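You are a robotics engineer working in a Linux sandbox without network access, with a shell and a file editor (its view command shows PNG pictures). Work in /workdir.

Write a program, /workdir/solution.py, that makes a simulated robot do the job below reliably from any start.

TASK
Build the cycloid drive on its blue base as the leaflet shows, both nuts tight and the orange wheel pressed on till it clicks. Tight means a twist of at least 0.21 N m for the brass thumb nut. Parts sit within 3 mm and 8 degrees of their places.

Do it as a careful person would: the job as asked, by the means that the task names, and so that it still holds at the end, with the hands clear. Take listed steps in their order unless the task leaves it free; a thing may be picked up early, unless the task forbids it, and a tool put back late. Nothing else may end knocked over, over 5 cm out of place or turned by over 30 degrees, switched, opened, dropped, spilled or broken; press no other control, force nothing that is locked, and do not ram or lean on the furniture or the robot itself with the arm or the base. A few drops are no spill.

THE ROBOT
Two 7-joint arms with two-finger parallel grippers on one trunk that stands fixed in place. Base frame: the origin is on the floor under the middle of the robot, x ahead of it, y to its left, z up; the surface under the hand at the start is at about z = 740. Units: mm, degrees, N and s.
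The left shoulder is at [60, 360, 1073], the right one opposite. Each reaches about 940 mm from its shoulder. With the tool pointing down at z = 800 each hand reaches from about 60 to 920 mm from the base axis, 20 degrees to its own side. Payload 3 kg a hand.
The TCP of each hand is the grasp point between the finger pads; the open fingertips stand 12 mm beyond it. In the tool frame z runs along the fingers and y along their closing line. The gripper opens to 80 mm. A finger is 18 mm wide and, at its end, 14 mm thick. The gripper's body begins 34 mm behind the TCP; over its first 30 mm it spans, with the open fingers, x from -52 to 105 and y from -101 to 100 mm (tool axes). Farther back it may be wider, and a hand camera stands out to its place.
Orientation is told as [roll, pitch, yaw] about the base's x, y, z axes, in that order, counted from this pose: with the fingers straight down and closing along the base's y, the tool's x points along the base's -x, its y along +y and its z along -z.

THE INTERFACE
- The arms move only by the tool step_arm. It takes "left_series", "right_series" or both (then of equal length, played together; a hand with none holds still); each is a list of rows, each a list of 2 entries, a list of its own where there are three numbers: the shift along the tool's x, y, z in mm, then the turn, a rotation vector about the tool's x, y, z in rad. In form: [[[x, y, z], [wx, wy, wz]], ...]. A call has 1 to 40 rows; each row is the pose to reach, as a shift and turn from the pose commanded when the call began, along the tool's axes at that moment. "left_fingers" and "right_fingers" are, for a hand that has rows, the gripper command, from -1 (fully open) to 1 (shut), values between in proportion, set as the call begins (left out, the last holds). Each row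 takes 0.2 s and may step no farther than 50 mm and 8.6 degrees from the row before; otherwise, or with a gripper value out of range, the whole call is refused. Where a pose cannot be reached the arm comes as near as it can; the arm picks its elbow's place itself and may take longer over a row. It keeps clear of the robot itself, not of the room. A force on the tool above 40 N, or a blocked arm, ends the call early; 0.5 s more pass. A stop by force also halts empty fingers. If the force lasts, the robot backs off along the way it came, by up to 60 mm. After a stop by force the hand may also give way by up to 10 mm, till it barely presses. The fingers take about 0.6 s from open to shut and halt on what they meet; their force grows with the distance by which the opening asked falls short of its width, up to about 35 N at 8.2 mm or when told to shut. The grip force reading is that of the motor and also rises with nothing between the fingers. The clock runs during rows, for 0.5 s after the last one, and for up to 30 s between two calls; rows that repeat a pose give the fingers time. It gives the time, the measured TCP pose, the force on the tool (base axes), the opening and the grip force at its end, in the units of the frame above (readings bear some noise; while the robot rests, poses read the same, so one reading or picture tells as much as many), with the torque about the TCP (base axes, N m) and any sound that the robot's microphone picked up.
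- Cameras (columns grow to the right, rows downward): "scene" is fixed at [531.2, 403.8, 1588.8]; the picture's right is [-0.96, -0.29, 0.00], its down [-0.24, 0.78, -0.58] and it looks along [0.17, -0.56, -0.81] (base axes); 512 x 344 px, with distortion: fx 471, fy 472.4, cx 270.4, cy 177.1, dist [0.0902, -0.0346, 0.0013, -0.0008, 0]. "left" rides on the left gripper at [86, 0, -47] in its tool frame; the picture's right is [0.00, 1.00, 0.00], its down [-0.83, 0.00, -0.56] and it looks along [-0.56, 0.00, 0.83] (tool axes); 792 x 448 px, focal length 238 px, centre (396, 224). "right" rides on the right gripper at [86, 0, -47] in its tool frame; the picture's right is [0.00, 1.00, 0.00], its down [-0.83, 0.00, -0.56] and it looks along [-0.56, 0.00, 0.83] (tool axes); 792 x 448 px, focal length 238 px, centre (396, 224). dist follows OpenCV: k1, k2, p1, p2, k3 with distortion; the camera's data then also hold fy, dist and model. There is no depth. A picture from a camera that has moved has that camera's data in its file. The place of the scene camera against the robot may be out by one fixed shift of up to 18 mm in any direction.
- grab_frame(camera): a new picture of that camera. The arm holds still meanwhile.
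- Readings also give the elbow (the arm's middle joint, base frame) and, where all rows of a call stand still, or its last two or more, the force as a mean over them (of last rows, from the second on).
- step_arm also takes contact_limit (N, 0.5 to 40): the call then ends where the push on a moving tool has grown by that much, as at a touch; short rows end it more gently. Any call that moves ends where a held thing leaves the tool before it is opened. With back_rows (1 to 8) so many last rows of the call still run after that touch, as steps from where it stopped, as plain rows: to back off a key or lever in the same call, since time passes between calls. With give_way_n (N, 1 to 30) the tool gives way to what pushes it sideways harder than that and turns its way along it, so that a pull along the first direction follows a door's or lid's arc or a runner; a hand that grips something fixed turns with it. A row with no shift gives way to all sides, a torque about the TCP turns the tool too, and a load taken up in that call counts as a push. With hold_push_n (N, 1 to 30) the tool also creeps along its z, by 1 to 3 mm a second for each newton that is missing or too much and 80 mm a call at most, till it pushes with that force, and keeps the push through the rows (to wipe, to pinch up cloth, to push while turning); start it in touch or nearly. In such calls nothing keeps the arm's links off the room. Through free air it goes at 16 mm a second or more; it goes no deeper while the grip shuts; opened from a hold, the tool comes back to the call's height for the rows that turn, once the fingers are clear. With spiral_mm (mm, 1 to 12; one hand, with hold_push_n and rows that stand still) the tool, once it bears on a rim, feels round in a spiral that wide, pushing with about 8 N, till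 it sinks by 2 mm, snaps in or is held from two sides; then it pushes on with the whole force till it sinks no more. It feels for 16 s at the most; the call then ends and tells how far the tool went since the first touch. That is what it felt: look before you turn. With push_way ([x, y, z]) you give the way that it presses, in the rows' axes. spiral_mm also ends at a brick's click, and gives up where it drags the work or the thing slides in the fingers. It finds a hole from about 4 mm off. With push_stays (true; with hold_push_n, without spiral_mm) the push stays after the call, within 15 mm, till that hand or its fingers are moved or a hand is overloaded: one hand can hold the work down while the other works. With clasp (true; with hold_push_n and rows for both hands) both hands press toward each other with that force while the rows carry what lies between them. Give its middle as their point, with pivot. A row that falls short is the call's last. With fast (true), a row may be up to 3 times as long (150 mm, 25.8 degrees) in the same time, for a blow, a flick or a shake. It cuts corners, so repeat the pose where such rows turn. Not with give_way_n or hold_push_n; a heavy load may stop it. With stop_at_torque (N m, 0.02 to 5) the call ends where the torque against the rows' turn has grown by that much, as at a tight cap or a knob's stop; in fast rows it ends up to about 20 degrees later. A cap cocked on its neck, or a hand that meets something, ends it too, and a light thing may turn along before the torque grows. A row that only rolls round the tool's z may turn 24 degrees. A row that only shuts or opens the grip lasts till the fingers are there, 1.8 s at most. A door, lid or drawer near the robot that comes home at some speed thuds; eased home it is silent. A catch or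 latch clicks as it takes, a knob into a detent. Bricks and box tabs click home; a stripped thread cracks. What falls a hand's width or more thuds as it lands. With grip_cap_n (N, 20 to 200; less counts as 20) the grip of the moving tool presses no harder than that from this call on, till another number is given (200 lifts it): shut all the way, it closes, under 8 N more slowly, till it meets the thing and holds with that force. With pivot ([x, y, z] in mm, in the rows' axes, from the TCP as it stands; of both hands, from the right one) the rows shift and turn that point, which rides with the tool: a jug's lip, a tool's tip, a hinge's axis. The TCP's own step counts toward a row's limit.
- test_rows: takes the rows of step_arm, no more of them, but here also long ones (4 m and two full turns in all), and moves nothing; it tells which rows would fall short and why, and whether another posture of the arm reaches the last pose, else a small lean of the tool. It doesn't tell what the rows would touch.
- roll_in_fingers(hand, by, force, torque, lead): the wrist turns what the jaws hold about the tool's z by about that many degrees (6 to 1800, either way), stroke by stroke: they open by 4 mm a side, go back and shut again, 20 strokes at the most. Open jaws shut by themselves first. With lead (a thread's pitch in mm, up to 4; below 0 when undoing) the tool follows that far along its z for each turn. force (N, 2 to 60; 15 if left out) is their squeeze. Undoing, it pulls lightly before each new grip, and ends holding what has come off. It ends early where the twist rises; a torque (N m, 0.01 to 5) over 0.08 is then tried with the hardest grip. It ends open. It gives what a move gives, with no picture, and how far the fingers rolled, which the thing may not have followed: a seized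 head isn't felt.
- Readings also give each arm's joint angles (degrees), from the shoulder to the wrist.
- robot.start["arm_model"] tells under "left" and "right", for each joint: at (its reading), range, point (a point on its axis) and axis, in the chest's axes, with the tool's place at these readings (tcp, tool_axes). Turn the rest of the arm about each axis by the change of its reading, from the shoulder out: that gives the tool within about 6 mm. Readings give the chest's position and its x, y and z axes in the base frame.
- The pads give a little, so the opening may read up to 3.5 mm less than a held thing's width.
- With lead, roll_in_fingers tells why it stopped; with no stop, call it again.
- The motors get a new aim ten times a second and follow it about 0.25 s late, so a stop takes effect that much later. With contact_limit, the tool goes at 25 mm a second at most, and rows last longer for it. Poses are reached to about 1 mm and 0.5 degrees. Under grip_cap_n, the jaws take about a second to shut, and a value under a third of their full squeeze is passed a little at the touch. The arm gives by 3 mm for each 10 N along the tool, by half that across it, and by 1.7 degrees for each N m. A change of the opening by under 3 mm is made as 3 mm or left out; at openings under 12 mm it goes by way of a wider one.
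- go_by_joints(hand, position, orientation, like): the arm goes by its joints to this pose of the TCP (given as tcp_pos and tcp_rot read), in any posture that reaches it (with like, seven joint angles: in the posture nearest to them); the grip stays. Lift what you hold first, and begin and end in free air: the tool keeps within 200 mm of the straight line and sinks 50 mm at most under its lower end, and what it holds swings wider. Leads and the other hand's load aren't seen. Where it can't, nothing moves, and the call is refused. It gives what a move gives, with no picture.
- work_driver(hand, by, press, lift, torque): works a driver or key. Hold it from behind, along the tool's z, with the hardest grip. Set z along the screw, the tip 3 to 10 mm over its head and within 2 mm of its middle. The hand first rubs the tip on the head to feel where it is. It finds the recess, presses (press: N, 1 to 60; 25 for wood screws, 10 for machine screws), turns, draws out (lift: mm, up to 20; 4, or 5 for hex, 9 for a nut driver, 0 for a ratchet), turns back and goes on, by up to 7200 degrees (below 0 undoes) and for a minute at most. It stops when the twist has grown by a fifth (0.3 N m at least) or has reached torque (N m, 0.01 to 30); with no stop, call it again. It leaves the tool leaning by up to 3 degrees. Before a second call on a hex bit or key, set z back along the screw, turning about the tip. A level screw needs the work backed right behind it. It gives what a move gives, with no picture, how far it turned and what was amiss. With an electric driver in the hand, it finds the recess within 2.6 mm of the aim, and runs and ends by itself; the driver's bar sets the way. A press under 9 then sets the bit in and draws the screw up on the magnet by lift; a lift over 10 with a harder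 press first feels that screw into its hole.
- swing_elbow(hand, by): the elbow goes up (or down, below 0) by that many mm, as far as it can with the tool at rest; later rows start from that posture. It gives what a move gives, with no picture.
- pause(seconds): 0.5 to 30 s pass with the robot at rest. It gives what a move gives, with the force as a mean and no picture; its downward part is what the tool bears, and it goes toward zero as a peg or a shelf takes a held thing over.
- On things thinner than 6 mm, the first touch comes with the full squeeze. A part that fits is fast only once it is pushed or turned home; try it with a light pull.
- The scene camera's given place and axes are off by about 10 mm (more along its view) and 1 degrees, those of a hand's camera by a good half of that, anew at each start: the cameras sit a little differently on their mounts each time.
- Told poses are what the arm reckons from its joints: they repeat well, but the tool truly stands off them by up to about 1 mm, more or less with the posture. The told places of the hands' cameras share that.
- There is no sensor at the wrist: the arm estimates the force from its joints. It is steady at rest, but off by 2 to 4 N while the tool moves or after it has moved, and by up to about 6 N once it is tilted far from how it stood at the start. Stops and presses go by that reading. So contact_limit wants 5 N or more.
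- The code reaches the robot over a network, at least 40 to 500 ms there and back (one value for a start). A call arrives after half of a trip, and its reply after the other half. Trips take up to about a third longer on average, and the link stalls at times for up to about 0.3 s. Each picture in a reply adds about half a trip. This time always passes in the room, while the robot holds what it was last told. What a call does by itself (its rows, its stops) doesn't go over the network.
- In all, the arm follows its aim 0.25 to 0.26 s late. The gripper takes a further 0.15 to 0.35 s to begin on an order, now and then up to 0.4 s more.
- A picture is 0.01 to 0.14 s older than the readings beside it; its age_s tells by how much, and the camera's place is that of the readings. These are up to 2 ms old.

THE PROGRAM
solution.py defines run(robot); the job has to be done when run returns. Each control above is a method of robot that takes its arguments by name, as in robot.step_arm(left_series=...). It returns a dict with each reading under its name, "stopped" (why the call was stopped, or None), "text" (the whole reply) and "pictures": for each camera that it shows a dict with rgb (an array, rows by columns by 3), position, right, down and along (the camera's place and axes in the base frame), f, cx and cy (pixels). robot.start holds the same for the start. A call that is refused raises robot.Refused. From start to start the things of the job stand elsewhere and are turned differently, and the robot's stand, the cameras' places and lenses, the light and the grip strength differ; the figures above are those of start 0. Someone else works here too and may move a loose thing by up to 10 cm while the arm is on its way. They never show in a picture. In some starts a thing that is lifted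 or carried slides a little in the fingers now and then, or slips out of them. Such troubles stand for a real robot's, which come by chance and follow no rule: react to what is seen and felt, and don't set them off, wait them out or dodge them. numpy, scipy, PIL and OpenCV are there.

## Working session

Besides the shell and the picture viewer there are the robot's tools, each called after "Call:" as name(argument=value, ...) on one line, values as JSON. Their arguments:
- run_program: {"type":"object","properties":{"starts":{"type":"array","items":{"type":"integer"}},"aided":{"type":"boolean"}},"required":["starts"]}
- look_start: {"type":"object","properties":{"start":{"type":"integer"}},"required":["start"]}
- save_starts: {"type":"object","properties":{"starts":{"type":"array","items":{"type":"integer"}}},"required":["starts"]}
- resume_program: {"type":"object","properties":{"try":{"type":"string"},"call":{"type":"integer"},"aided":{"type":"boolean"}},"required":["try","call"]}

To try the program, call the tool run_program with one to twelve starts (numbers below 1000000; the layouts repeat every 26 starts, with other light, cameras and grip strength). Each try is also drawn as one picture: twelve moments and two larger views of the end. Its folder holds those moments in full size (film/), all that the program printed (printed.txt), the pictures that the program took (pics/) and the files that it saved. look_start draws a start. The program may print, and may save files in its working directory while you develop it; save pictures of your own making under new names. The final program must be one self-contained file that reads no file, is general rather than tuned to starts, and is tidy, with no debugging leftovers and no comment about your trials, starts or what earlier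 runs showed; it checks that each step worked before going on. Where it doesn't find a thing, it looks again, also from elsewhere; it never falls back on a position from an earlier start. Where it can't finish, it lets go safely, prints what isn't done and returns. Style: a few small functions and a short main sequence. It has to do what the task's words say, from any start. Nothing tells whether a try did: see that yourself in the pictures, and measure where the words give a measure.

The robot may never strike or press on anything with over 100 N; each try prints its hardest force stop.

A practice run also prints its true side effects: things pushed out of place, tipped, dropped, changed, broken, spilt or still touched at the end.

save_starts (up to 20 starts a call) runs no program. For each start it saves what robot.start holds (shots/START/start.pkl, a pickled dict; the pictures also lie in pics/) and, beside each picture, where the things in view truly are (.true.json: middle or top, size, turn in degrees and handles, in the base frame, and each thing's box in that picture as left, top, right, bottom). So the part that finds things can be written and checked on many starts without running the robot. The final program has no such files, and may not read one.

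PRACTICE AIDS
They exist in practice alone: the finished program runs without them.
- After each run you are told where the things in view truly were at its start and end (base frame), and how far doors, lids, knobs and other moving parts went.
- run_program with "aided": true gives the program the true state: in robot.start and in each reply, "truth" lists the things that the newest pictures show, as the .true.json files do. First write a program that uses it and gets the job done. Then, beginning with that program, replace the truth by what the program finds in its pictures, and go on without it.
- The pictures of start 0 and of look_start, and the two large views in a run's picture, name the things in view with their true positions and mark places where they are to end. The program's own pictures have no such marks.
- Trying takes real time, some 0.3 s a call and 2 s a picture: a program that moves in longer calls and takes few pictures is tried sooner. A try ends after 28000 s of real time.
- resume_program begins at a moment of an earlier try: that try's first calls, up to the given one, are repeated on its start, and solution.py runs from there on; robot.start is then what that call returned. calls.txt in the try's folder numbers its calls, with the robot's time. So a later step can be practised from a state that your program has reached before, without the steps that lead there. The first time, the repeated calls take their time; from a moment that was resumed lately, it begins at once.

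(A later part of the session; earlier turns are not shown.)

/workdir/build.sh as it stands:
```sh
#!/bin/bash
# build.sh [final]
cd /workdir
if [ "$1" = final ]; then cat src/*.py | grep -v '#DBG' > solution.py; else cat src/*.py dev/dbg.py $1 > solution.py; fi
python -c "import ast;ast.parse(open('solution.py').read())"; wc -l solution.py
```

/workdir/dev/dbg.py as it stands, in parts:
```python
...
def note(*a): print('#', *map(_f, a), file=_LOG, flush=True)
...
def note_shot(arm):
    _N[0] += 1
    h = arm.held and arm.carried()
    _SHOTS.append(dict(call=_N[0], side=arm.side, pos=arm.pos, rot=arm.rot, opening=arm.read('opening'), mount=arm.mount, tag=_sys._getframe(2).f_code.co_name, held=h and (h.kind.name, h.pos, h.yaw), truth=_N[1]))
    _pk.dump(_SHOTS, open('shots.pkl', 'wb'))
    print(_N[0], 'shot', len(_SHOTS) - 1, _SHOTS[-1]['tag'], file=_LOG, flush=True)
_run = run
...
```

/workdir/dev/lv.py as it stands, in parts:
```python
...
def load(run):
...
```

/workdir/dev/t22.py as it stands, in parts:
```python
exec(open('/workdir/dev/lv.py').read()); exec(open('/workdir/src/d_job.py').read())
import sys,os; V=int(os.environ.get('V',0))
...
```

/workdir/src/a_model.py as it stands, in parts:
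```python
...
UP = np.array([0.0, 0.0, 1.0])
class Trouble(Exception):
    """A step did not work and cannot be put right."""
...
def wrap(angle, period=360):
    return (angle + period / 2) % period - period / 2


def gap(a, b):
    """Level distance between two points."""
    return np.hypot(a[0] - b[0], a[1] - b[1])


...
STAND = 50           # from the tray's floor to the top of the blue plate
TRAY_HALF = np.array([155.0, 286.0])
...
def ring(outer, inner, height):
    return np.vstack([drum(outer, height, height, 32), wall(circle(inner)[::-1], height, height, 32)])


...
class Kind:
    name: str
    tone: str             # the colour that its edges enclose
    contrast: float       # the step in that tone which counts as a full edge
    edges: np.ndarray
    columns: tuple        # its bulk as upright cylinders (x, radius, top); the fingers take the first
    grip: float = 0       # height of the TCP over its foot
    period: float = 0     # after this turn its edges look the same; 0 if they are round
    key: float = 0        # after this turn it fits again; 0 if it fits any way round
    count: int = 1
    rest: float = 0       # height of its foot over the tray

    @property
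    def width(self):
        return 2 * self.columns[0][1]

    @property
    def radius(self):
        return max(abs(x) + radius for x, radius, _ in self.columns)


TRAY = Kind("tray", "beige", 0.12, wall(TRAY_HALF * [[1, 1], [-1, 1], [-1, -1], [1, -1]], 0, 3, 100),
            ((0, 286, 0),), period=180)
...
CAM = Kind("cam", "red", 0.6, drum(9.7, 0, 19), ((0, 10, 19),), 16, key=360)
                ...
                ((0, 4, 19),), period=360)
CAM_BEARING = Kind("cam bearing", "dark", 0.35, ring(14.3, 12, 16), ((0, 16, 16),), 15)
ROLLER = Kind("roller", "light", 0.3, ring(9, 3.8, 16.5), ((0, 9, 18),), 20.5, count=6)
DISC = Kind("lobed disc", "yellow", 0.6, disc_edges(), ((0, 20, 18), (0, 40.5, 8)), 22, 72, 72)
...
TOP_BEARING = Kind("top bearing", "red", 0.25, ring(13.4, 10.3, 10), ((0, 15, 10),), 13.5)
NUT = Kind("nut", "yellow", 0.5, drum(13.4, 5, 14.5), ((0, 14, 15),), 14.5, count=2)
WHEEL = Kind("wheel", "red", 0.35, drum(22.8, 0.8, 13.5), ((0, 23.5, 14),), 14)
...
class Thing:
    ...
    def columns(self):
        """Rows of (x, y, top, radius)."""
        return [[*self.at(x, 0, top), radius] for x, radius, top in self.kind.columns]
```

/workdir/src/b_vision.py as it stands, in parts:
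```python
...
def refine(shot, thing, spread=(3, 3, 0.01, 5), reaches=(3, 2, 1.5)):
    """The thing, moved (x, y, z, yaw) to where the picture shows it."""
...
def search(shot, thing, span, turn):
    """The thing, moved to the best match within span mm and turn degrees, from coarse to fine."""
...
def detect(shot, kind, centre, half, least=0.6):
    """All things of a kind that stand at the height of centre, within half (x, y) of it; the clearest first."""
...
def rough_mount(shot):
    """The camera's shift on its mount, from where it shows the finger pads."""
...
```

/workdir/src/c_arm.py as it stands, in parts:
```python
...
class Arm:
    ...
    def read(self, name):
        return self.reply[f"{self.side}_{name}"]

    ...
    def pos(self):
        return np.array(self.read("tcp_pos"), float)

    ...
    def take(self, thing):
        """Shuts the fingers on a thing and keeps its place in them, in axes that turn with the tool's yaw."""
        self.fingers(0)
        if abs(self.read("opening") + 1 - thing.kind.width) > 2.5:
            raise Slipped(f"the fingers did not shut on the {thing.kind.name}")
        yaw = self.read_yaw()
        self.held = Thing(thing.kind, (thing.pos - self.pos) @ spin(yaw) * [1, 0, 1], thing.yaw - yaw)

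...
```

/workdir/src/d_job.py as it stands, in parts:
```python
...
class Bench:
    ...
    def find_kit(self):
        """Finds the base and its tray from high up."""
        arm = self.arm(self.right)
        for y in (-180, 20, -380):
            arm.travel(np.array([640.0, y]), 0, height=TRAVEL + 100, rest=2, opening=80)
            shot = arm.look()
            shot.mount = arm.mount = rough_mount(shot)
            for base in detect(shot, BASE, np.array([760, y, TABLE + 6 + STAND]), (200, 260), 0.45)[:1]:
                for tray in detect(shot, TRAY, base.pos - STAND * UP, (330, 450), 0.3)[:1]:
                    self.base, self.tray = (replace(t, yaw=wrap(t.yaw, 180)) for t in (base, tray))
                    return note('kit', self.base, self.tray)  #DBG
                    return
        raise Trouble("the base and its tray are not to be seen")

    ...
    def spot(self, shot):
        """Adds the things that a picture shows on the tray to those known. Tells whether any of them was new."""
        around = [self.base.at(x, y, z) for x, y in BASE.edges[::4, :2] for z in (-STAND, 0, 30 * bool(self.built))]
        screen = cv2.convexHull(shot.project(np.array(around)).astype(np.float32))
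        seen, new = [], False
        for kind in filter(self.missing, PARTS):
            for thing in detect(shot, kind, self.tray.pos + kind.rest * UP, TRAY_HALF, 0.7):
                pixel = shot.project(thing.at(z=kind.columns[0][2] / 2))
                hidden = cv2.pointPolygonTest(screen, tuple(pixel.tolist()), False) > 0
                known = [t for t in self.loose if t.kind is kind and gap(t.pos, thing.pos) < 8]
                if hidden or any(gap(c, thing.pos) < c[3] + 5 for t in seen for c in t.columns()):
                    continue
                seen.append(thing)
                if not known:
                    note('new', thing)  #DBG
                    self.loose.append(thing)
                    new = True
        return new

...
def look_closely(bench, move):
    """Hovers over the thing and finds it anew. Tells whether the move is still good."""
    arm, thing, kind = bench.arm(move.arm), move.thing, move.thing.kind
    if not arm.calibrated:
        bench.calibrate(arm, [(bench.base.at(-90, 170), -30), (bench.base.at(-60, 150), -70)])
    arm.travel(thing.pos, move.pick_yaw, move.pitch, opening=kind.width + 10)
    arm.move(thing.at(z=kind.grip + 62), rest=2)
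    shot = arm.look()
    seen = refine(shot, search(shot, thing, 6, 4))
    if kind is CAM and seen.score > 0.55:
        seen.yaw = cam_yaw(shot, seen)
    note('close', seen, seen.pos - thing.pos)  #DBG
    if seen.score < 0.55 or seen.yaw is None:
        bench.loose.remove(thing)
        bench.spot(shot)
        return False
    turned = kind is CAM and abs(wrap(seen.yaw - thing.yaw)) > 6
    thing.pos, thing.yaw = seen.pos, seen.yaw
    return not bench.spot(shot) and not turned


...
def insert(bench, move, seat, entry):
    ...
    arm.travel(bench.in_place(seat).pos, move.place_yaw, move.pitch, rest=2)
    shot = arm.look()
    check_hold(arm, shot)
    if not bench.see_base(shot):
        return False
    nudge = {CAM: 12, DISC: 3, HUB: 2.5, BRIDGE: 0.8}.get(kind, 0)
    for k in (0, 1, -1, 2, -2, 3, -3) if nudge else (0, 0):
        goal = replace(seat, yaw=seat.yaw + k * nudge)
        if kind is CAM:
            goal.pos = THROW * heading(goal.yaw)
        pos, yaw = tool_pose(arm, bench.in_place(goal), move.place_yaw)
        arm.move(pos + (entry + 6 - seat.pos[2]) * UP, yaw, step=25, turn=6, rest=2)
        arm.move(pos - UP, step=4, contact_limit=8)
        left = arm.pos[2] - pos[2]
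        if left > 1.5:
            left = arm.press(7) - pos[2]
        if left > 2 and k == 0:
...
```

```bash
cd /workdir && python - <<'EOF'
p='src/a_model.py'; s=open(p).read()
s=s.replace("ring(9, 3.8, 16.5), ((0, 9, 18),), 20.5, count=6)","ring(9, 3.8, 17), ((0, 9, 18),), 20.5, count=6, sure=0.88)")
s=s.replace("    rest: float = 0       # height of its foot over the tray\n","    rest: float = 0       # height of its foot over the tray\n    sure: float = 0.75    # the share of its edges that has to show before it is believed in\n")
s=s.replace("((0, 16, 16),), 15)","((0, 16, 16),), 15, sure=0.85)").replace("14.5, count=2)","14.5, count=2, sure=0.8)")
open(p,'w').write(s)
p='src/c_arm.py'; s=open(p).read()
s=s.replace("thing.kind.width) > 2.5:","thing.kind.width) > 1.5:")
open(p,'w').write(s)
p='src/d_job.py'; s=open(p).read()
a=s.index("                for tray in detect(shot, TRAY"); b=s.index("        raise Trouble(\"the base and its tray")
s=s[:a]+'''                tray = search(shot, Thing(TRAY, base.pos - STAND * UP, wrap(base.yaw, 180)), 150, 20)
                self.base, self.tray = replace(base, yaw=wrap(base.yaw, 180)), refine(shot, tray)
                note('kit', self.base, self.tray)  #DBG
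                if self.tray.score > 0.55:
                    return
'''+s[b:]
s=s.replace("TRAY_HALF, 0.7):","TRAY_HALF, kind.sure):")
s=s.replace("if kind is CAM and seen.score > 0.55:","if kind is CAM and seen.score > kind.sure:").replace("if seen.score < 0.55 or seen.yaw is None:","if seen.score < kind.sure - 0.05 or seen.yaw is None:")
s=s.replace("if kind is CAM and seen.score > kind.sure:","if kind is CAM:")
open(p,'w').write(s)
p='dev/dbg.py'; s=open(p).read()
s=s.replace("    print(_N[0], 'shot', len(_SHOTS) - 1, _SHOTS[-1]['tag'], file=_LOG, flush=True)","""    tr = [(np.array(x['centre']) - h.pos - [0, 0, h.kind.columns[0][2] / 2], x['size'], x['yaw']) for x in _N[1] or [] if h and gap(x['centre'], h.pos) < 25 and abs(x['centre'][2] - h.pos[2]) < 40]
    print(_N[0], 'shot', len(_SHOTS) - 1, _SHOTS[-1]['tag'], ('TRUE', h.kind.name, tr, round(h.yaw, 1)) if h else '', file=_LOG, flush=True)""")
open(p,'w').write(s)
EOF
cat > dev/t24.py <<'EOF'
exec(open('/workdir/dev/lv.py').read())
for s,y0 in ((0,-125),(3,-175),(8,-275)):
    v=load(f'015_start{s}')[0]; v.mount=rough_mount(v); t0=time.time()
    t=refine(v,search(v,Thing(TRAY,np.array([790.,y0,746])),150,20)); print(t.pos,t.yaw,t.score,time.time()-t0)
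    print([(w.pos,w.score) for w in detect(v,WHEEL,t.pos,TRAY_HALF)])
EOF
python dev/t24.py && ./build.sh
```

```text
[ 735.62 -122.05  746.  ] 0.3385563221083591 0.90510774 0.14674019813537598
[(array([ 635.97, -381.77,  746.  ]), np.float32(0.9368185))]
[ 733.77 -179.51  746.  ] 0.21126382059101562 0.73815894 0.09431171417236328
[(array([ 619.36, -422.55,  746.  ]), np.float32(0.8838886))]
[ 736.29 -274.82  746.  ] -0.019351962961839664 0.7932382 0.1685471534729004
[(array([ 635.52, -480.22,  746.  ]), np.float32(0.99418163))]
1073 solution.py
```

Call:
run_program(starts=[0,1,3,8,4,12], aided=true)

```text
start 0: the program ran to its end; ended at 831 s after 528 calls; force stops 0; side effects: none; picture: runs/016_start0/film.png
truly, at the start (base frame, mm): ring roller middle [845.0, 115.0, 755.0], turned -90.0 degrees; ring roller middle [845.0, 63.0, 755.0], turned -90.0 degrees; ring roller middle [845.0, 11.0, 755.0], turned -90.0 degrees; ring roller middle [793.0, 115.0, 755.0], turned -90.0 degrees; ring roller middle [793.0, 63.0, 755.0], turned -90.0 degrees; ring roller middle [793.0, 11.0, 755.0], turned -90.0 degrees; bridge spacer middle [735.0, 115.0, 759.0], turned -90.0 degrees; bridge spacer middle [735.0, 63.0, 759.0], turned -90.0 degrees; eccentric cam middle [735.0, 11.0, 755.0], turned -90.0 degrees; cam bearing middle [635.0, 110.0, 754.0], turned 180.0 degrees; lobed disc middle [841.0, -285.0, 755.0], turned -63.0 degrees; output hub middle [734.0, -258.0, 771.0], turned 2.0 degrees; bearing bridge middle [640.0, -125.0, 760.0], turned -90.0 degrees; top bearing middle [600.0, -241.0, 751.0], turned 93.0 degrees; brass thumb nut middle [630.0, 50.0, 753.0], turned 180.0 degrees; brass thumb nut middle [670.0, 0.0, 753.0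], turned 180.0 degrees
truly, at the end (base frame, mm): ring roller middle [741.0, -127.0, 805.0], turned 107.0 degrees; ring roller middle [764.0, -166.0, 805.0], turned -47.0 degrees; ring roller middle [810.0, -165.0, 805.0], turned -43.0 degrees; ring roller middle [763.0, -87.0, 805.0], turned -60.0 degrees; ring roller middle [809.0, -86.0, 805.0], turned 20.0 degrees; ring roller middle [832.0, -125.0, 805.0], turned -141.0 degrees; bridge spacer middle [787.0, -195.0, 809.0], turned -59.0 degrees; bridge spacer middle [785.0, -56.0, 809.0], turned -30.0 degrees; lobed disc middle [788.0, -126.0, 805.0], turned -89.0 degrees; output hub middle [787.0, -126.0, 823.0], turned -18.0 degrees; bearing bridge middle [787.0, -126.0, 825.0], turned -89.0 degrees; top bearing middle [787.0, -126.0, 829.0], turned -134.0 degrees; brass thumb nut middle [787.0, -196.0, 837.0], turned -80.0 degrees; brass thumb nut middle [785.0, -56.0, 837.0], turned -173.0 degrees; output wheel middle [787.0, -126.0, 844.0], turned -1.0 degrees; yellow wiping cloth middle [637.0, -527.0, 758.0], its own corners [[713.0, -475.0, 745.0], [578.0, -469.0, 745.0], [574.0, -582.0, 745.0], [696.0, -586.0, 745.0]], 30% lying open
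Trying again: the top bearing left the fingers.
The nut bears a twist of 0.38 N m.
The nut bears a twist of 0.39 N m.
The drive is built.

start 1: the program ran to its end; ended at 950 s after 552 calls; force stops 0; side effects: none; picture: runs/016_start1/film.png
truly, at the start (base frame, mm): ring roller middle [845.0, 165.0, 755.0], turned -90.0 degrees; ring roller middle [845.0, 113.0, 755.0], turned -90.0 degrees; ring roller middle [845.0, 61.0, 755.0], turned -90.0 degrees; ring roller middle [793.0, 165.0, 755.0], turned -90.0 degrees; ring roller middle [793.0, 113.0, 755.0], turned -90.0 degrees; ring roller middle [793.0, 61.0, 755.0], turned -90.0 degrees; bridge spacer middle [735.0, 165.0, 759.0], turned -90.0 degrees; bridge spacer middle [735.0, 113.0, 759.0], turned -90.0 degrees; eccentric cam middle [735.0, 61.0, 755.0], turned -90.0 degrees; cam bearing middle [635.0, 160.0, 754.0], turned 180.0 degrees; lobed disc middle [841.0, -237.0, 755.0], turned -30.0 degrees; output hub middle [717.0, -275.0, 771.0], turned -90.0 degrees; bearing bridge middle [640.0, -75.0, 760.0], turned -90.0 degrees; top bearing middle [694.0, -187.0, 751.0], turned 109.0 degrees; brass thumb nut middle [630.0, 100.0, 753.0], turned 180.0 degrees; brass thumb nut middle [670.0, 50.0, 753.0], turned 180.0 degrees
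truly, at the end (base frame, mm): ring roller middle [745.0, -76.0, 805.0], turned -67.0 degrees; ring roller middle [768.0, -115.0, 805.0], turned -101.0 degrees; ring roller middle [813.0, -115.0, 805.0], turned -36.0 degrees; ring roller middle [767.0, -36.0, 805.0], turned -69.0 degrees; ring roller middle [813.0, -35.0, 805.0], turned -17.0 degrees; ring roller middle [836.0, -74.0, 805.0], turned 49.0 degrees; bridge spacer middle [791.0, -146.0, 809.0], turned -130.0 degrees; bridge spacer middle [790.0, -5.0, 809.0], turned -25.0 degrees; lobed disc middle [793.0, -72.0, 805.0], turned -163.0 degrees; output hub middle [791.0, -75.0, 823.0], turned -91.0 degrees; bearing bridge middle [791.0, -75.0, 825.0], turned -90.0 degrees; top bearing middle [791.0, -75.0, 829.0], turned 116.0 degrees; brass thumb nut middle [791.0, -145.0, 837.0], turned -84.0 degrees; brass thumb nut middle [789.0, -5.0, 837.0], turned -176.0 degrees; output wheel middle [791.0, -75.0, 844.0], turned -155.0 degrees; yellow wiping cloth middle [637.0, -477.0, 758.0], its own corners [[713.0, -425.0, 745.0], [578.0, -419.0, 745.0], [574.0, -532.0, 745.0], [696.0, -536.0, 745.0]], 30% lying open
The nut bears a twist of 0.46 N m.
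The nut bears a twist of 0.42 N m.
The drive is built.

start 3: the program ran to its end; ended at 958 s after 503 calls; force stops 0; side effects: none; picture: runs/016_start3/film.png
truly, at the start (base frame, mm): ring roller middle [845.0, 65.0, 755.0], turned -90.0 degrees; ring roller middle [845.0, 13.0, 755.0], turned -90.0 degrees; ring roller middle [845.0, -39.0, 755.0], turned -90.0 degrees; ring roller middle [793.0, 65.0, 755.0], turned -90.0 degrees; ring roller middle [793.0, 13.0, 755.0], turned -90.0 degrees; ring roller middle [793.0, -39.0, 755.0], turned -90.0 degrees; bridge spacer middle [735.0, 65.0, 759.0], turned -90.0 degrees; bridge spacer middle [735.0, 13.0, 759.0], turned -90.0 degrees; eccentric cam middle [735.0, -39.0, 755.0], turned -90.0 degrees; cam bearing middle [635.0, 60.0, 754.0], turned 180.0 degrees; lobed disc middle [818.0, -376.0, 755.0], turned -75.0 degrees; output hub middle [717.0, -375.0, 771.0], turned -90.0 degrees; bearing bridge middle [640.0, -175.0, 760.0], turned -90.0 degrees; top bearing middle [761.0, -300.0, 751.0], turned 173.0 degrees; brass thumb nut middle [630.0, 0.0, 753.0], turned 180.0 degrees; brass thumb nut middle [670.0, -50.0, 753.0], turned 180.0 degrees
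truly, at the end (base frame, mm): ring roller middle [745.0, -174.0, 805.0], turned -71.0 degrees; ring roller middle [767.0, -214.0, 805.0], turned -30.0 degrees; ring roller middle [767.0, -135.0, 805.0], turned 66.0 degrees; ring roller middle [813.0, -134.0, 805.0], turned -17.0 degrees; ring roller middle [836.0, -174.0, 805.0], turned -135.0 degrees; bridge spacer middle [790.0, -245.0, 809.0], turned -150.0 degrees; bridge spacer middle [791.0, -105.0, 809.0], turned -97.0 degrees; lobed disc middle [792.0, -174.0, 805.0], turned -91.0 degrees; output hub middle [791.0, -174.0, 823.0], turned -163.0 degrees; bearing bridge middle [791.0, -174.0, 825.0], turned -90.0 degrees; top bearing middle [791.0, -174.0, 829.0], turned 145.0 degrees; brass thumb nut middle [790.0, -244.0, 837.0], turned -78.0 degrees; brass thumb nut middle [791.0, -104.0, 837.0], turned -81.0 degrees; output wheel middle [791.0, -174.0, 844.0], turned -102.0 degrees; yellow wiping cloth middle [638.0, -577.0, 758.0], its own corners [[713.0, -524.0, 745.0], [578.0, -519.0, 745.0], [574.0, -632.0, 745.0], [696.0, -635.0, 745.0]], 30% lying open; blue t-shirt middle [722.0, 279.0, 756.0], its own corners (two of the hem, then the upper outer ends) [[564.0, 376.0, 763.0], [869.0, 416.0, 765.0], [878.0, 243.0, 768.0], [564.0, 233.0, 781.0]], the middle of its top edge [717.0, 147.0, 766.0], 45% lying open
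The nut bears a twist of 0.48 N m.
The nut bears a twist of 0.39 N m.
The drive is built.

start 8: the program ran to its end; ended at 648 s after 430 calls; force stops 0; side effects: none; picture: runs/016_start8/film.png
truly, at the start (base frame, mm): ring roller middle [845.0, -35.0, 755.0], turned -90.0 degrees; ring roller middle [845.0, -87.0, 755.0], turned -90.0 degrees; ring roller middle [845.0, -139.0, 755.0], turned -90.0 degrees; ring roller middle [793.0, -35.0, 755.0], turned -90.0 degrees; ring roller middle [793.0, -87.0, 755.0], turned -90.0 degrees; ring roller middle [793.0, -139.0, 755.0], turned -90.0 degrees; bridge spacer middle [735.0, -35.0, 759.0], turned -90.0 degrees; bridge spacer middle [735.0, -87.0, 759.0], turned -90.0 degrees; eccentric cam middle [735.0, -139.0, 755.0], turned -90.0 degrees; cam bearing middle [635.0, -40.0, 754.0], turned 180.0 degrees; lobed disc middle [850.0, -462.0, 755.0], turned 130.0 degrees; output hub middle [717.0, -475.0, 771.0], turned -90.0 degrees; bearing bridge middle [640.0, -275.0, 760.0], turned -90.0 degrees; top bearing middle [717.0, -397.0, 751.0], turned -117.0 degrees; brass thumb nut middle [630.0, -100.0, 753.0], turned 180.0 degrees; brass thumb nut middle [670.0, -150.0, 753.0], turned 180.0 degrees
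truly, at the end (base frame, mm): ring roller middle [744.0, -276.0, 805.0], turned 168.0 degrees; ring roller middle [767.0, -315.0, 805.0], turned -30.0 degrees; ring roller middle [766.0, -236.0, 805.0], turned -30.0 degrees; ring roller middle [813.0, -315.0, 805.0], turned -70.0 degrees; ring roller middle [812.0, -236.0, 805.0], turned -75.0 degrees; ring roller middle [835.0, -275.0, 805.0], turned -125.0 degrees; bridge spacer middle [790.0, -345.0, 809.0], turned -95.0 degrees; bridge spacer middle [789.0, -206.0, 809.0], turned -89.0 degrees; eccentric cam middle [793.0, -275.0, 805.0], turned -89.0 degrees; cam bearing middle [793.0, -275.0, 804.0], turned -112.0 degrees; lobed disc middle [795.0, -277.0, 805.0], turned 55.0 degrees; output hub middle [790.0, -276.0, 823.0], turned -160.0 degrees; bearing bridge middle [790.0, -276.0, 825.0], turned -90.0 degrees; top bearing middle [790.0, -275.0, 829.0], turned -121.0 degrees; brass thumb nut middle [790.0, -346.0, 837.0], turned -73.0 degrees; brass thumb nut middle [789.0, -206.0, 837.0], turned -77.0 degrees
The nut bears a twist of 0.33 N m.
The nut bears a twist of 0.34 N m.
The drive is built.

start 4: the program ran to its end; ended at 476 s after 270 calls; force stops 0; side effects: none; picture: runs/016_start4/film.png
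truly, at the start (base frame, mm): ring roller middle [845.0, 65.0, 755.0], turned -90.0 degrees; ring roller middle [845.0, 13.0, 755.0], turned -90.0 degrees; ring roller middle [845.0, -39.0, 755.0], turned -90.0 degrees; ring roller middle [793.0, 65.0, 755.0], turned -90.0 degrees; ring roller middle [793.0, 13.0, 755.0], turned -90.0 degrees; ring roller middle [793.0, -39.0, 755.0], turned -90.0 degrees; bridge spacer middle [735.0, 65.0, 759.0], turned -90.0 degrees; bridge spacer middle [735.0, 13.0, 759.0], turned -90.0 degrees; eccentric cam middle [735.0, -39.0, 755.0], turned -90.0 degrees; cam bearing middle [635.0, 60.0, 754.0], turned 180.0 degrees; lobed disc middle [835.0, -324.0, 755.0], turned 11.0 degrees; output hub middle [805.0, -424.0, 771.0], turned -23.0 degrees; bearing bridge middle [640.0, -175.0, 760.0], turned -90.0 degrees; top bearing middle [717.0, -290.0, 751.0], turned -98.0 degrees; brass thumb nut middle [630.0, 0.0, 753.0], turned 180.0 degrees; brass thumb nut middle [670.0, -50.0, 753.0], turned 180.0 degrees
truly, at the end (base frame, mm): ring roller middle [744.0, -175.0, 805.0], turned -54.0 degrees; ring roller middle [767.0, -215.0, 805.0], turned 114.0 degrees; ring roller middle [767.0, -135.0, 805.0], turned 114.0 degrees; ring roller middle [813.0, -215.0, 805.0], turned 33.0 degrees; ring roller middle [813.0, -135.0, 805.0], turned 6.0 degrees; ring roller middle [836.0, -175.0, 805.0], turned -133.0 degrees; bridge spacer middle [735.0, 65.0, 759.0], turned -90.0 degrees; bridge spacer middle [735.0, 13.0, 759.0], turned -90.0 degrees; eccentric cam middle [793.0, -176.0, 805.0], turned -100.0 degrees; lobed disc middle [793.0, -179.0, 805.0], turned -14.0 degrees; output hub middle [805.0, -424.0, 771.0], turned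 -23.0 degrees; bearing bridge middle [640.0, -175.0, 760.0], turned -90.0 degrees; top bearing middle [717.0, -290.0, 751.0], turned -98.0 degrees; brass thumb nut middle [630.0, 0.0, 753.0], turned 180.0 degrees; brass thumb nut middle [670.0, -50.0, 753.0], turned 180.0 degrees; output wheel middle [686.0, -415.0, 753.0], turned -112.0 degrees
Stopped: no hub is to be found where a hand can take it. Not done: bridge, hub, wheel, top bearing, nut, spacer.

start 12: the program ran to its end; ended at 852 s after 458 calls; force stops 0; side effects: none; picture: runs/016_start12/film.png
truly, at the start (base frame, mm): ring roller middle [845.0, 65.0, 755.0], turned -90.0 degrees; ring roller middle [845.0, 13.0, 755.0], turned -90.0 degrees; ring roller middle [845.0, -39.0, 755.0], turned -90.0 degrees; ring roller middle [793.0, 65.0, 755.0], turned -90.0 degrees; ring roller middle [793.0, 13.0, 755.0], turned -90.0 degrees; ring roller middle [793.0, -39.0, 755.0], turned -90.0 degrees; bridge spacer middle [735.0, 65.0, 759.0], turned -90.0 degrees; bridge spacer middle [735.0, 13.0, 759.0], turned -90.0 degrees; eccentric cam middle [735.0, -39.0, 755.0], turned -90.0 degrees; cam bearing middle [635.0, 60.0, 754.0], turned 180.0 degrees; lobed disc middle [843.0, -361.0, 755.0], turned -122.0 degrees; output hub middle [709.0, -331.0, 771.0], turned -96.0 degrees; bearing bridge middle [640.0, -175.0, 760.0], turned -90.0 degrees; top bearing middle [699.0, -213.0, 751.0], turned -33.0 degrees; brass thumb nut middle [630.0, 0.0, 753.0], turned 180.0 degrees; brass thumb nut middle [670.0, -50.0, 753.0], turned 180.0 degrees
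truly, at the end (base frame, mm): ring roller middle [744.0, -176.0, 805.0], turned -68.0 degrees; ring roller middle [766.0, -216.0, 805.0], turned -56.0 degrees; ring roller middle [767.0, -136.0, 805.0], turned -179.0 degrees; ring roller middle [812.0, -216.0, 805.0], turned -90.0 degrees; ring roller middle [813.0, -136.0, 805.0], turned 5.0 degrees; ring roller middle [836.0, -176.0, 805.0], turned -134.0 degrees; bridge spacer middle [789.0, -246.0, 809.0], turned -150.0 degrees; bridge spacer middle [790.0, -106.0, 809.0], turned -95.0 degrees; lobed disc middle [792.0, -173.0, 805.0], turned -167.0 degrees; output hub middle [790.0, -176.0, 823.0], turned -94.0 degrees; bearing bridge middle [790.0, -176.0, 825.0], turned -90.0 degrees; top bearing middle [790.0, -176.0, 829.0], turned -28.0 degrees; brass thumb nut middle [789.0, -246.0, 837.0], turned -82.0 degrees; brass thumb nut middle [790.0, -106.0, 837.0], turned 179.0 degrees; output wheel middle [612.0, -408.0, 753.0], turned -59.0 degrees; yellow wiping cloth middle [637.0, -577.0, 758.0], its own corners [[712.0, -525.0, 745.0], [578.0, -519.0, 745.0], [574.0, -632.0, 745.0], [696.0, -636.0, 745.0]], 30% lying open
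The nut bears a twist of 0.42 N m.
The nut bears a twist of 0.46 N m.
Trying again: something is in the way at the wheel.
Trying again: something is in the way at the wheel.
Trying again: something is in the way at the wheel.
Trying again: something is in the way at the wheel.
Trying again: something is in the way at the wheel.
Stopped: the wheel does not go onto its place. Not done: wheel.
```

```bash
cd /workdir && grep -n -A42 'MOUNT top' runs/016_start0/log.txt | grep -v '# new' | cut -c1-250 | head -44; echo; grep -A12 'MOUNT wheel' runs/016_start12/log.txt | head -14 | cut -c1-330; grep -h TRUE runs/016_start*/log.txt | cut -d' ' -f4- | sed 's/array//' | awk '{print}' | cut -c1-110 | grep -v roller
```

```text
483:# MOUNT top bearing [ 0.   0.  28.5]
484-# plan right <top bearing [ 600.49 -242.7   745.1 ] 0.0 s1.00> [ 785.81 -126.68  827.54] 0 0.00 0.00 11.71
485-337 539.0 r travel 4 {'fast': 1, 'fingers': 0.0} [600.7, -242.8, 902.0] [0.0, -0.4, -0.2] F [1.5, -0.2, 0.9] Tz 0.0 o 39.7 0.1 
486-338 540.5 r look_closely 4  [600.1, -242.3, 820.4] [-0.1, -0.1, 0.2] F [0.3, -0.4, -1.6] Tz -0.11 o 39.7 0.0 
487-339 shot 59 look_closely 
488-# close <top bearing [ 599.58 -241.8   745.1 ] 0.0 s0.98> [-0.91  0.9   0.  ]
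489-340 542.2 r pick 4  [600.1, -241.4, 773.5] [-0.1, -0.1, 0.2] F [1.6, -0.4, -1.2] Tz -0.03 o 39.7 0.0 
490-341 543.6 r pick 4 {'contact': 9} [599.8, -241.8, 758.6] [0.2, 0.0, -0.2] F [1.2, -0.5, -0.3] Tz 0.08 o 39.7 0.1 
491-342 544.6 r take 1 {'fingers': 1.0} [599.9, -241.8, 758.5] [0.2, 0.0, -0.2] F [1.4, -0.5, -0.4] Tz 0.08 o 29.1 35.4 
492-343 546.1 r rise 5  [599.5, -242.3, 882.3] [0.2, 0.0, -0.2] F [1.9, 0.7, -1.5] Tz -0.1 o 0.0 26.8 ['stopped in row 5 (right hand): the held thing left the tool; the commanded pose is now the measured one']
493-344 547.5 r release 1 {'fingers': 0.05} [599.7, -242.1, 882.7] [0.2, 0.0, -0.2] F [1.8, 0.9, -1.4] Tz -0.13 o 38.1 0.1 
494-345 548.4 r rise 1  [599.8, -242.8, 901.5] [0.2, 0.0, -0.2] F [1.1, -0.1, -1.6] Tz -0.05 o 38.1 0.0 
495-346 549.8 r travel 4 {'fast': 1, 'fingers': -1.0} [680.7, -282.6, 901.9] [0.1, -0.1, -0.1] F [1.7, -0.4, 0.1] Tz -0.06 o 79.7 0.0 
496-347 shot 60 survey 
500-348 552.3 r travel 8 {'fast': 1, 'fingers': -1.0} [680.0, 37.8, 902.9] [0.2, 0.1, -0.2] F [1.7, 0.7, -1.0] Tz -0.07 o 79.7 0.0 
501-349 shot 61 survey 
503:# MOUNT top bearing [ 0.   0.  28.5]
504-# plan right <top bearing [ 607.73 -196.55  745.1 ] 0.0 s0.98> [ 785.81 -126.68  827.54] 0 0.00 0.00 4.69
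505-350 554.2 r travel 5 {'fast': 1, 'fingers': 0.0} [607.7, -196.5, 902.7] [0.4, -0.1, -0.1] F [1.8, 0.6, -1.6] Tz -0.2 o 39.7 0.0 
506-351 555.7 r look_closely 4  [608.4, -197.0, 820.9] [0.2, 0.0, -0.2] F [1.5, 0.2, 0.0] Tz -0.01 o 39.7 0.0 
507-352 shot 62 look_closely 
508-# close <top bearing [ 607.71 -196.25  745.1 ] 0.0 s1.00> [-0.01  0.3   0.  ]
509-353 557.4 r pick 4  [607.7, -195.9, 773.1] [0.2, 0.0, -0.2] F [1.5, 0.3, 0.9] Tz 0.05 o 39.7 0.0 
510-354 558.8 r pick 4 {'contact': 9} [608.2, -195.7, 759.1] [0.2, 0.0, -0.2] F [1.1, -0.6, 1.6] Tz 0.0 o 39.7 0.0 
511-355 560.0 r take 1 {'fingers': 1.0} [608.2, -195.7, 759.0] [0.2, 0.0, -0.2] F [1.1, -0.4, 1.7] Tz -0.01 o 28.8 34.8 
512-356 561.6 r rise 5  [607.2, -196.0, 902.1] [0.2, 0.1, -0.2] F [0.5, 0.0, -0.8] Tz -0.15 o 28.8 35.6 
513-357 563.8 r travel 8  [786.4, -125.9, 902.0] [0.1, 0.0, -0.1] F [0.7, -0.3, 0.5] Tz 0.03 o 28.8 35.5 
514-358 shot 63 insert ('TRUE', 'top bearing', [(array([0.08, 0.9 , 0.9 ]), [30.0, 29.0, 10.0], -135.0)], np.float64(0.1))
515-# hold <top bearing [ 785.99 -125.97  888.34] 0.1 s0.86> [ 0.07 -0.07  0.24] 0.00
516-# base <base [ 786.31 -127.1   794.88] 0.6 s0.50> [ 0.5  -0.42 -0.16]
517-359 565.5 r insert 4  [786.7, -127.3, 866.7] [0.2, 0.0, -0.2] F [0.8, -0.2, -0.1] Tz 0.02 o 28.8 35.7 
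518-360 567.6 r insert 7 {'contact': 8} [786.7, -127.2, 840.7] [-0.1, -0.1, 0.2] F [0.7, 0.5, 0.5] Tz 0.06 o 28.8 34.2 
519-# insert 0 -0.69 [-0.1  -0.1  -0.69]
520-361 568.8 r release 1 {'fingers': 0.05} [786.7, -127.1, 840.7] [-0.1, -0.1, 0.2] F [0.9, 0.1, -0.3] Tz 0.06 o 37.8 0.1 
521-362 570.2 r rise 4  [786.7, -127.0, 902.5] [-0.1, -0.1, 0.2] F [1.4, -0.1, -0.2] Tz -0.04 o 37.8 0.1 
522-363 shot 64 seated 
523-# base <base [ 786.31 -127.15  794.91] 0.6 s0.50> [-0.   -0.05 -0.09]
524-# seated <top bearing [ 786.23 -127.14  823.08] 0.6 s0.74> [-0.08  0.01 -0.39] 0.00
525-# MOUNT nut [  0.  -70.   33.5]
526-# plan right <nut [631.16  48.53 745.1 ] 0.0 s1.00> [ 787.03 -197.14  834.47] 0 0.00 96.00 2.08
527-364 571.9 r travel 4 {'fast': 1, 'fingers': 0.05} [629.7, 48.4, 901.5] [-0.3, -0.2, 0.1] F [1.0, -1.8, -1.7] Tz -0.02 o 37.8 0.1 
528-365 573.3 r look_closely 4  [629.9, 48.7, 821.0] [-0.1, -0.1, 0.2] F [0.9, -1.6, -1.3] Tz 0.01 o 37.8 0.1 
529-366 shot 65 look_closely 
530-# close <nut [629.77  48.74 745.1 ] 0.0 s0.89> [-1.39  0.21 -0.  ]

# MOUNT wheel [ 0.  0. 41.]
# plan right <wheel [ 612.09 -407.31  745.94] 0.0 s0.82> [ 641.38 -414.09  745.94] -4 42.00 66.00 33.01
403 764.5 r travel 8 {'fast': 1, 'fingers': -0.43} [613.5, -406.0, 902.4] [0.1, 3.9, 42.1] F [0.5, -1.3, 0.2] Tz -0.03 o 57.1 0.0 
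404 766.9 r look_closely 4  [612.4, -407.7, 822.0] [0.1, 3.9, 42.1] F [0.9, -1.1, -0.6] Tz -0.09 o 57.1 0.0 
405 shot 62 look_closely 
# close <wheel [ 611.92 -409.03  745.94] 0.0 s0.89> [-0.17 -1.72 -0.  ]
406 769.2 r pick 4  [612.0, -410.0, 778.6] [0.1, 3.9, 42.1] F [-0.5, -0.8, -0.1] Tz 0.04 o 57.1 0.1 
407 771.0 r pick 5 {'contact': 9} [612.8, -409.5, 765.2] [0.2, 3.9, 42.1] F [0.0, -0.9, -0.3] Tz -0.12 o 57.1 0.0 ["stopped in row 5 (right hand): the force on the tool changed by as much as was asked; the commanded pose now lies on the row's line, as far along as t"]
408 772.7 r release 1 {'fingers': -0.38} [612.8, -409.6, 765.3] [0.2, 3.9, 42.1] F [-0.2, -1.0, -0.4] Tz -0.14 o 54.0 0.0 
409 774.4 r rise 4  [612.3, -410.2, 902.2] [0.2, 3.9, 42.0] F [-1.5, -1.6, -1.8] Tz 0.05 o 54.0 0.1 
410 776.3 r travel 5 {'fast': 1, 'fingers': -1.0} [680.4, -334.1, 902.1] [0.0, 0.1, 0.1] F [-0.8, -2.1, -1.8] Tz -0.06 o 79.9 0.1 
411 shot 63 survey 
# new <wheel [ 612.8  -408.    745.94] 0.0 s0.80>
--
insert ('TRUE', 'cam', [(([-0.39,  1.56,  1.4 ]), [20.0, 20.0, 19.0], -90.0)], np.float64(-0.4))
insert ('TRUE', 'cam bearing', [(([0. , 1. , 0.6]), [32.0, 31.0, 16.0], -121.0)], np.float64(59.5))
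insert ('TRUE', 'lobed disc', [(([-2.74,  0.93,  0.8 ]), [78.0, 75.0, 18.0], -90.0)], np.float64(-36.3))
pick ('TRUE', 'hub', [(([1.23, 2.06, 0.8 ]), [68.0, 66.0, 50.0], 2.0)], np.float64(-0.1))
insert ('TRUE', 'hub', [(([0.72, 1.2 , 0.6 ]), [68.0, 66.0, 50.0], -34.0)], np.float64(20.6))
insert ('TRUE', 'spacer', [(([-0.61,  1.68,  1.35]), [16.0, 15.0, 26.0], -30.0)], np.float64(60.0))
insert ('TRUE', 'spacer', [(([0.1 , 1.93, 1.35]), [16.0, 15.0, 26.0], -60.0)], np.float64(29.8))
insert ('TRUE', 'bridge', [(([0.35, 1.14, 0.9 ]), [163.0, 43.0, 8.0], -90.0)], np.float64(-89.4))
insert ('TRUE', 'top bearing', [(([0.08, 0.9 , 0.9 ]), [30.0, 29.0, 10.0], -135.0)], np.float64(0.1))
insert ('TRUE', 'nut', [(([-0.28,  1.23,  1.1 ]), [28.0, 27.0, 15.0], -84.0)], np.float64(95.7))
insert ('TRUE', 'nut', [(([-0.28,  1.19,  1.  ]), [28.0, 27.0, 15.0], 180.0)], np.float64(0.1))
insert ('TRUE', 'wheel', [], np.float64(-90.2))
insert ('TRUE', 'cam', [(([ 0.47,  0.06, -0.17]), [20.0, 20.0, 19.0], -90.0)], np.float64(-0.8))
insert ('TRUE', 'cam bearing', [(([0.58, 0.6 , 0.23]), [32.0, 31.0, 16.0], 114.0)], np.float64(-66.1))
insert ('TRUE', 'lobed disc', [(([-1.15,  1.9 , -0.17]), [78.0, 75.0, 18.0], -164.0)], np.float64(-110.2))
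pick ('TRUE', 'hub', [(([ 1.42, -0.31, -0.07]), [68.0, 66.0, 50.0], -90.0)], np.float64(-0.0))
insert ('TRUE', 'hub', [(([ 1.72, -0.1 , -0.07]), [68.0, 66.0, 50.0], -56.0)], np.float64(68.8))
insert ('TRUE', 'spacer', [(([-0.39,  0.83,  0.88]), [16.0, 15.0, 26.0], -25.0)], np.float64(65.8))
insert ('TRUE', 'spacer', [(([ 0.61, -0.11,  0.68]), [16.0, 15.0, 26.0], -131.0)], np.float64(-41.6))
insert ('TRUE', 'bridge', [(([ 0.22, -0.12,  0.03]), [163.0, 43.0, 8.0], -90.0)], np.float64(-90.1))
insert ('TRUE', 'top bearing', [(([ 0.36,  0.2 , -3.17]), [30.0, 29.0, 10.0], 115.0)], np.float64(5.6))
insert ('TRUE', 'nut', [(([-0.42,  1.61, -0.17]), [28.0, 27.0, 15.0], -84.0)], np.float64(95.8))
insert ('TRUE', 'nut', [(([-0.38,  0.9 ,  0.33]), [28.0, 27.0, 15.0], 180.0)], np.float64(-0.0))
insert ('TRUE', 'wheel', [], np.float64(-119.9))
insert ('TRUE', 'cam', [(([ 0.6 ,  0.46, -0.24]), [20.0, 20.0, 19.0], -90.0)], np.float64(-0.3))
insert ('TRUE', 'cam bearing', [(([ 0.21, -0.4 ,  0.36]), [32.0, 31.0, 16.0], -114.0)], np.float64(65.5))
insert ('TRUE', 'lobed disc', [(([-0.89,  1.88,  0.56]), [78.0, 75.0, 18.0], -165.0)], np.float64(-39.5))
pick ('TRUE', 'hub', [(([ 1.4 , -0.92, -0.14]), [68.0, 66.0, 50.0], -96.0)], np.float64(0.0))
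insert ('TRUE', 'hub', [(([ 1.07, -0.23,  0.46]), [68.0, 66.0, 50.0], -65.0)], np.float64(61.3))
insert ('TRUE', 'spacer', [(([-0.03, -1.21,  1.21]), [16.0, 15.0, 26.0], -96.0)], np.float64(-6.0))
insert ('TRUE', 'spacer', [(([-0.39, -0.55,  0.61]), [16.0, 15.0, 26.0], -150.0)], np.float64(-60.2))
insert ('TRUE', 'bridge', [(([ 0.41, -0.38,  0.16]), [163.0, 43.0, 8.0], -90.0)], np.float64(-90.4))
insert ('TRUE', 'top bearing', [(([ 0.49, -0.3 , -0.14]), [30.0, 29.0, 10.0], -27.0)], np.float64(5.7))
insert ('TRUE', 'nut', [(([ 0.06,  0.23, -0.14]), [28.0, 27.0, 15.0], -84.0)], np.float64(96.0))
insert ('TRUE', 'nut', [(([-0.13,  0.38,  0.46]), [28.0, 27.0, 15.0], 180.0)], np.float64(0.0))
insert ('TRUE', 'cam', [(([0.7 , 0.28, 0.68]), [20.0, 20.0, 19.0], -90.0)], np.float64(-0.8))
insert ('TRUE', 'cam bearing', [(([ 0.24, -0.2 ,  0.08]), [32.0, 31.0, 16.0], -114.0)], np.float64(66.0))
insert ('TRUE', 'lobed disc', [(([-1.88,  0.98,  0.49]), [78.0, 75.0, 18.0], -90.0)], np.float64(-35.6))
pick ('TRUE', 'hub', [(([ 1.66,  1.05, -0.01]), [68.0, 66.0, 50.0], -113.0)], np.float64(0.0))
insert ('TRUE', 'hub', [(([1.48, 0.1 , 0.29]), [68.0, 66.0, 50.0], -149.0)], np.float64(-22.8))
insert ('TRUE', 'spacer', [(([-0.16, -0.7 ,  0.63]), [16.0, 15.0, 26.0], -96.0)], np.float64(-6.1))
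insert ('TRUE', 'spacer', [(([ 0.38, -0.72,  0.63]), [16.0, 15.0, 26.0], -150.0)], np.float64(-59.7))
insert ('TRUE', 'bridge', [(([0.04, 0.3 , 0.19]), [163.0, 43.0, 8.0], -89.0)], np.float64(-89.3))
insert ('TRUE', 'top bearing', [(([-0.2 , -0.1 , -0.02]), [30.0, 29.0, 10.0], 143.0)], np.float64(-30.3))
insert ('TRUE', 'nut', [(([ 0.41, -0.14, -0.72]), [28.0, 27.0, 15.0], -84.0)], np.float64(95.8))
insert ('TRUE', 'nut', [(([0.21, 0.62, 0.48]), [28.0, 27.0, 15.0], -84.0)], np.float64(95.8))
insert ('TRUE', 'wheel', [], np.float64(-47.9))
insert ('TRUE', 'cam', [(([ 0.73, -0.44,  1.29]), [20.0, 20.0, 19.0], -90.0)], np.float64(0.3))
insert ('TRUE', 'cam bearing', [(([1.59, 0.1 , 0.49]), [32.0, 31.0, 16.0], -168.0)], np.float64(12.2))
insert ('TRUE', 'lobed disc', [(([-0.24, -2.43,  1.49]), [78.0, 75.0, 18.0], -14.0)], np.float64(-31.6))
insert ('TRUE', 'cam', [(([ 0.32, -0.35,  0.37]), [20.0, 20.0, 19.0], -90.0)], np.float64(-0.8))
insert ('TRUE', 'cam bearing', [(([0.38, 0.1 , 0.67]), [32.0, 31.0, 16.0], -114.0)], np.float64(66.1))
insert ('TRUE', 'lobed disc', [(([ 2.15, -1.29, -0.13]), [78.0, 75.0, 18.0], 55.0)], np.float64(-107.1))
pick ('TRUE', 'hub', [(([0.97, 1.12, 0.27]), [68.0, 66.0, 50.0], -90.0)], np.float64(0.0))
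insert ('TRUE', 'hub', [(([ 1.61,  0.4 , -0.33]), [68.0, 66.0, 50.0], -126.0)], np.float64(-0.5))
insert ('TRUE', 'spacer', [(([-0.25, -0.26,  0.52]), [16.0, 15.0, 26.0], -88.0)], np.float64(0.0))
insert ('TRUE', 'spacer', [(([-0.2 , -0.7 ,  0.52]), [16.0, 15.0, 26.0], -96.0)], np.float64(-5.8))
insert ('TRUE', 'bridge', [(([-0.64,  0.46,  0.17]), [163.0, 43.0, 8.0], -89.0)], np.float64(90.5))
insert ('TRUE', 'top bearing', [(([ 0.1 , -0.4 ,  0.37]), [30.0, 29.0, 10.0], -123.0)], np.float64(-5.9))
insert ('TRUE', 'nut', [(([-0.63,  0.07,  0.17]), [28.0, 27.0, 15.0], -84.0)], np.float64(95.8))
insert ('TRUE', 'nut', [(([ 0.33,  0.74, -0.03]), [28.0, 27.0, 15.0], -84.0)], np.float64(96.0))
insert ('TRUE', 'wheel', [], np.float64(-41.7))
```

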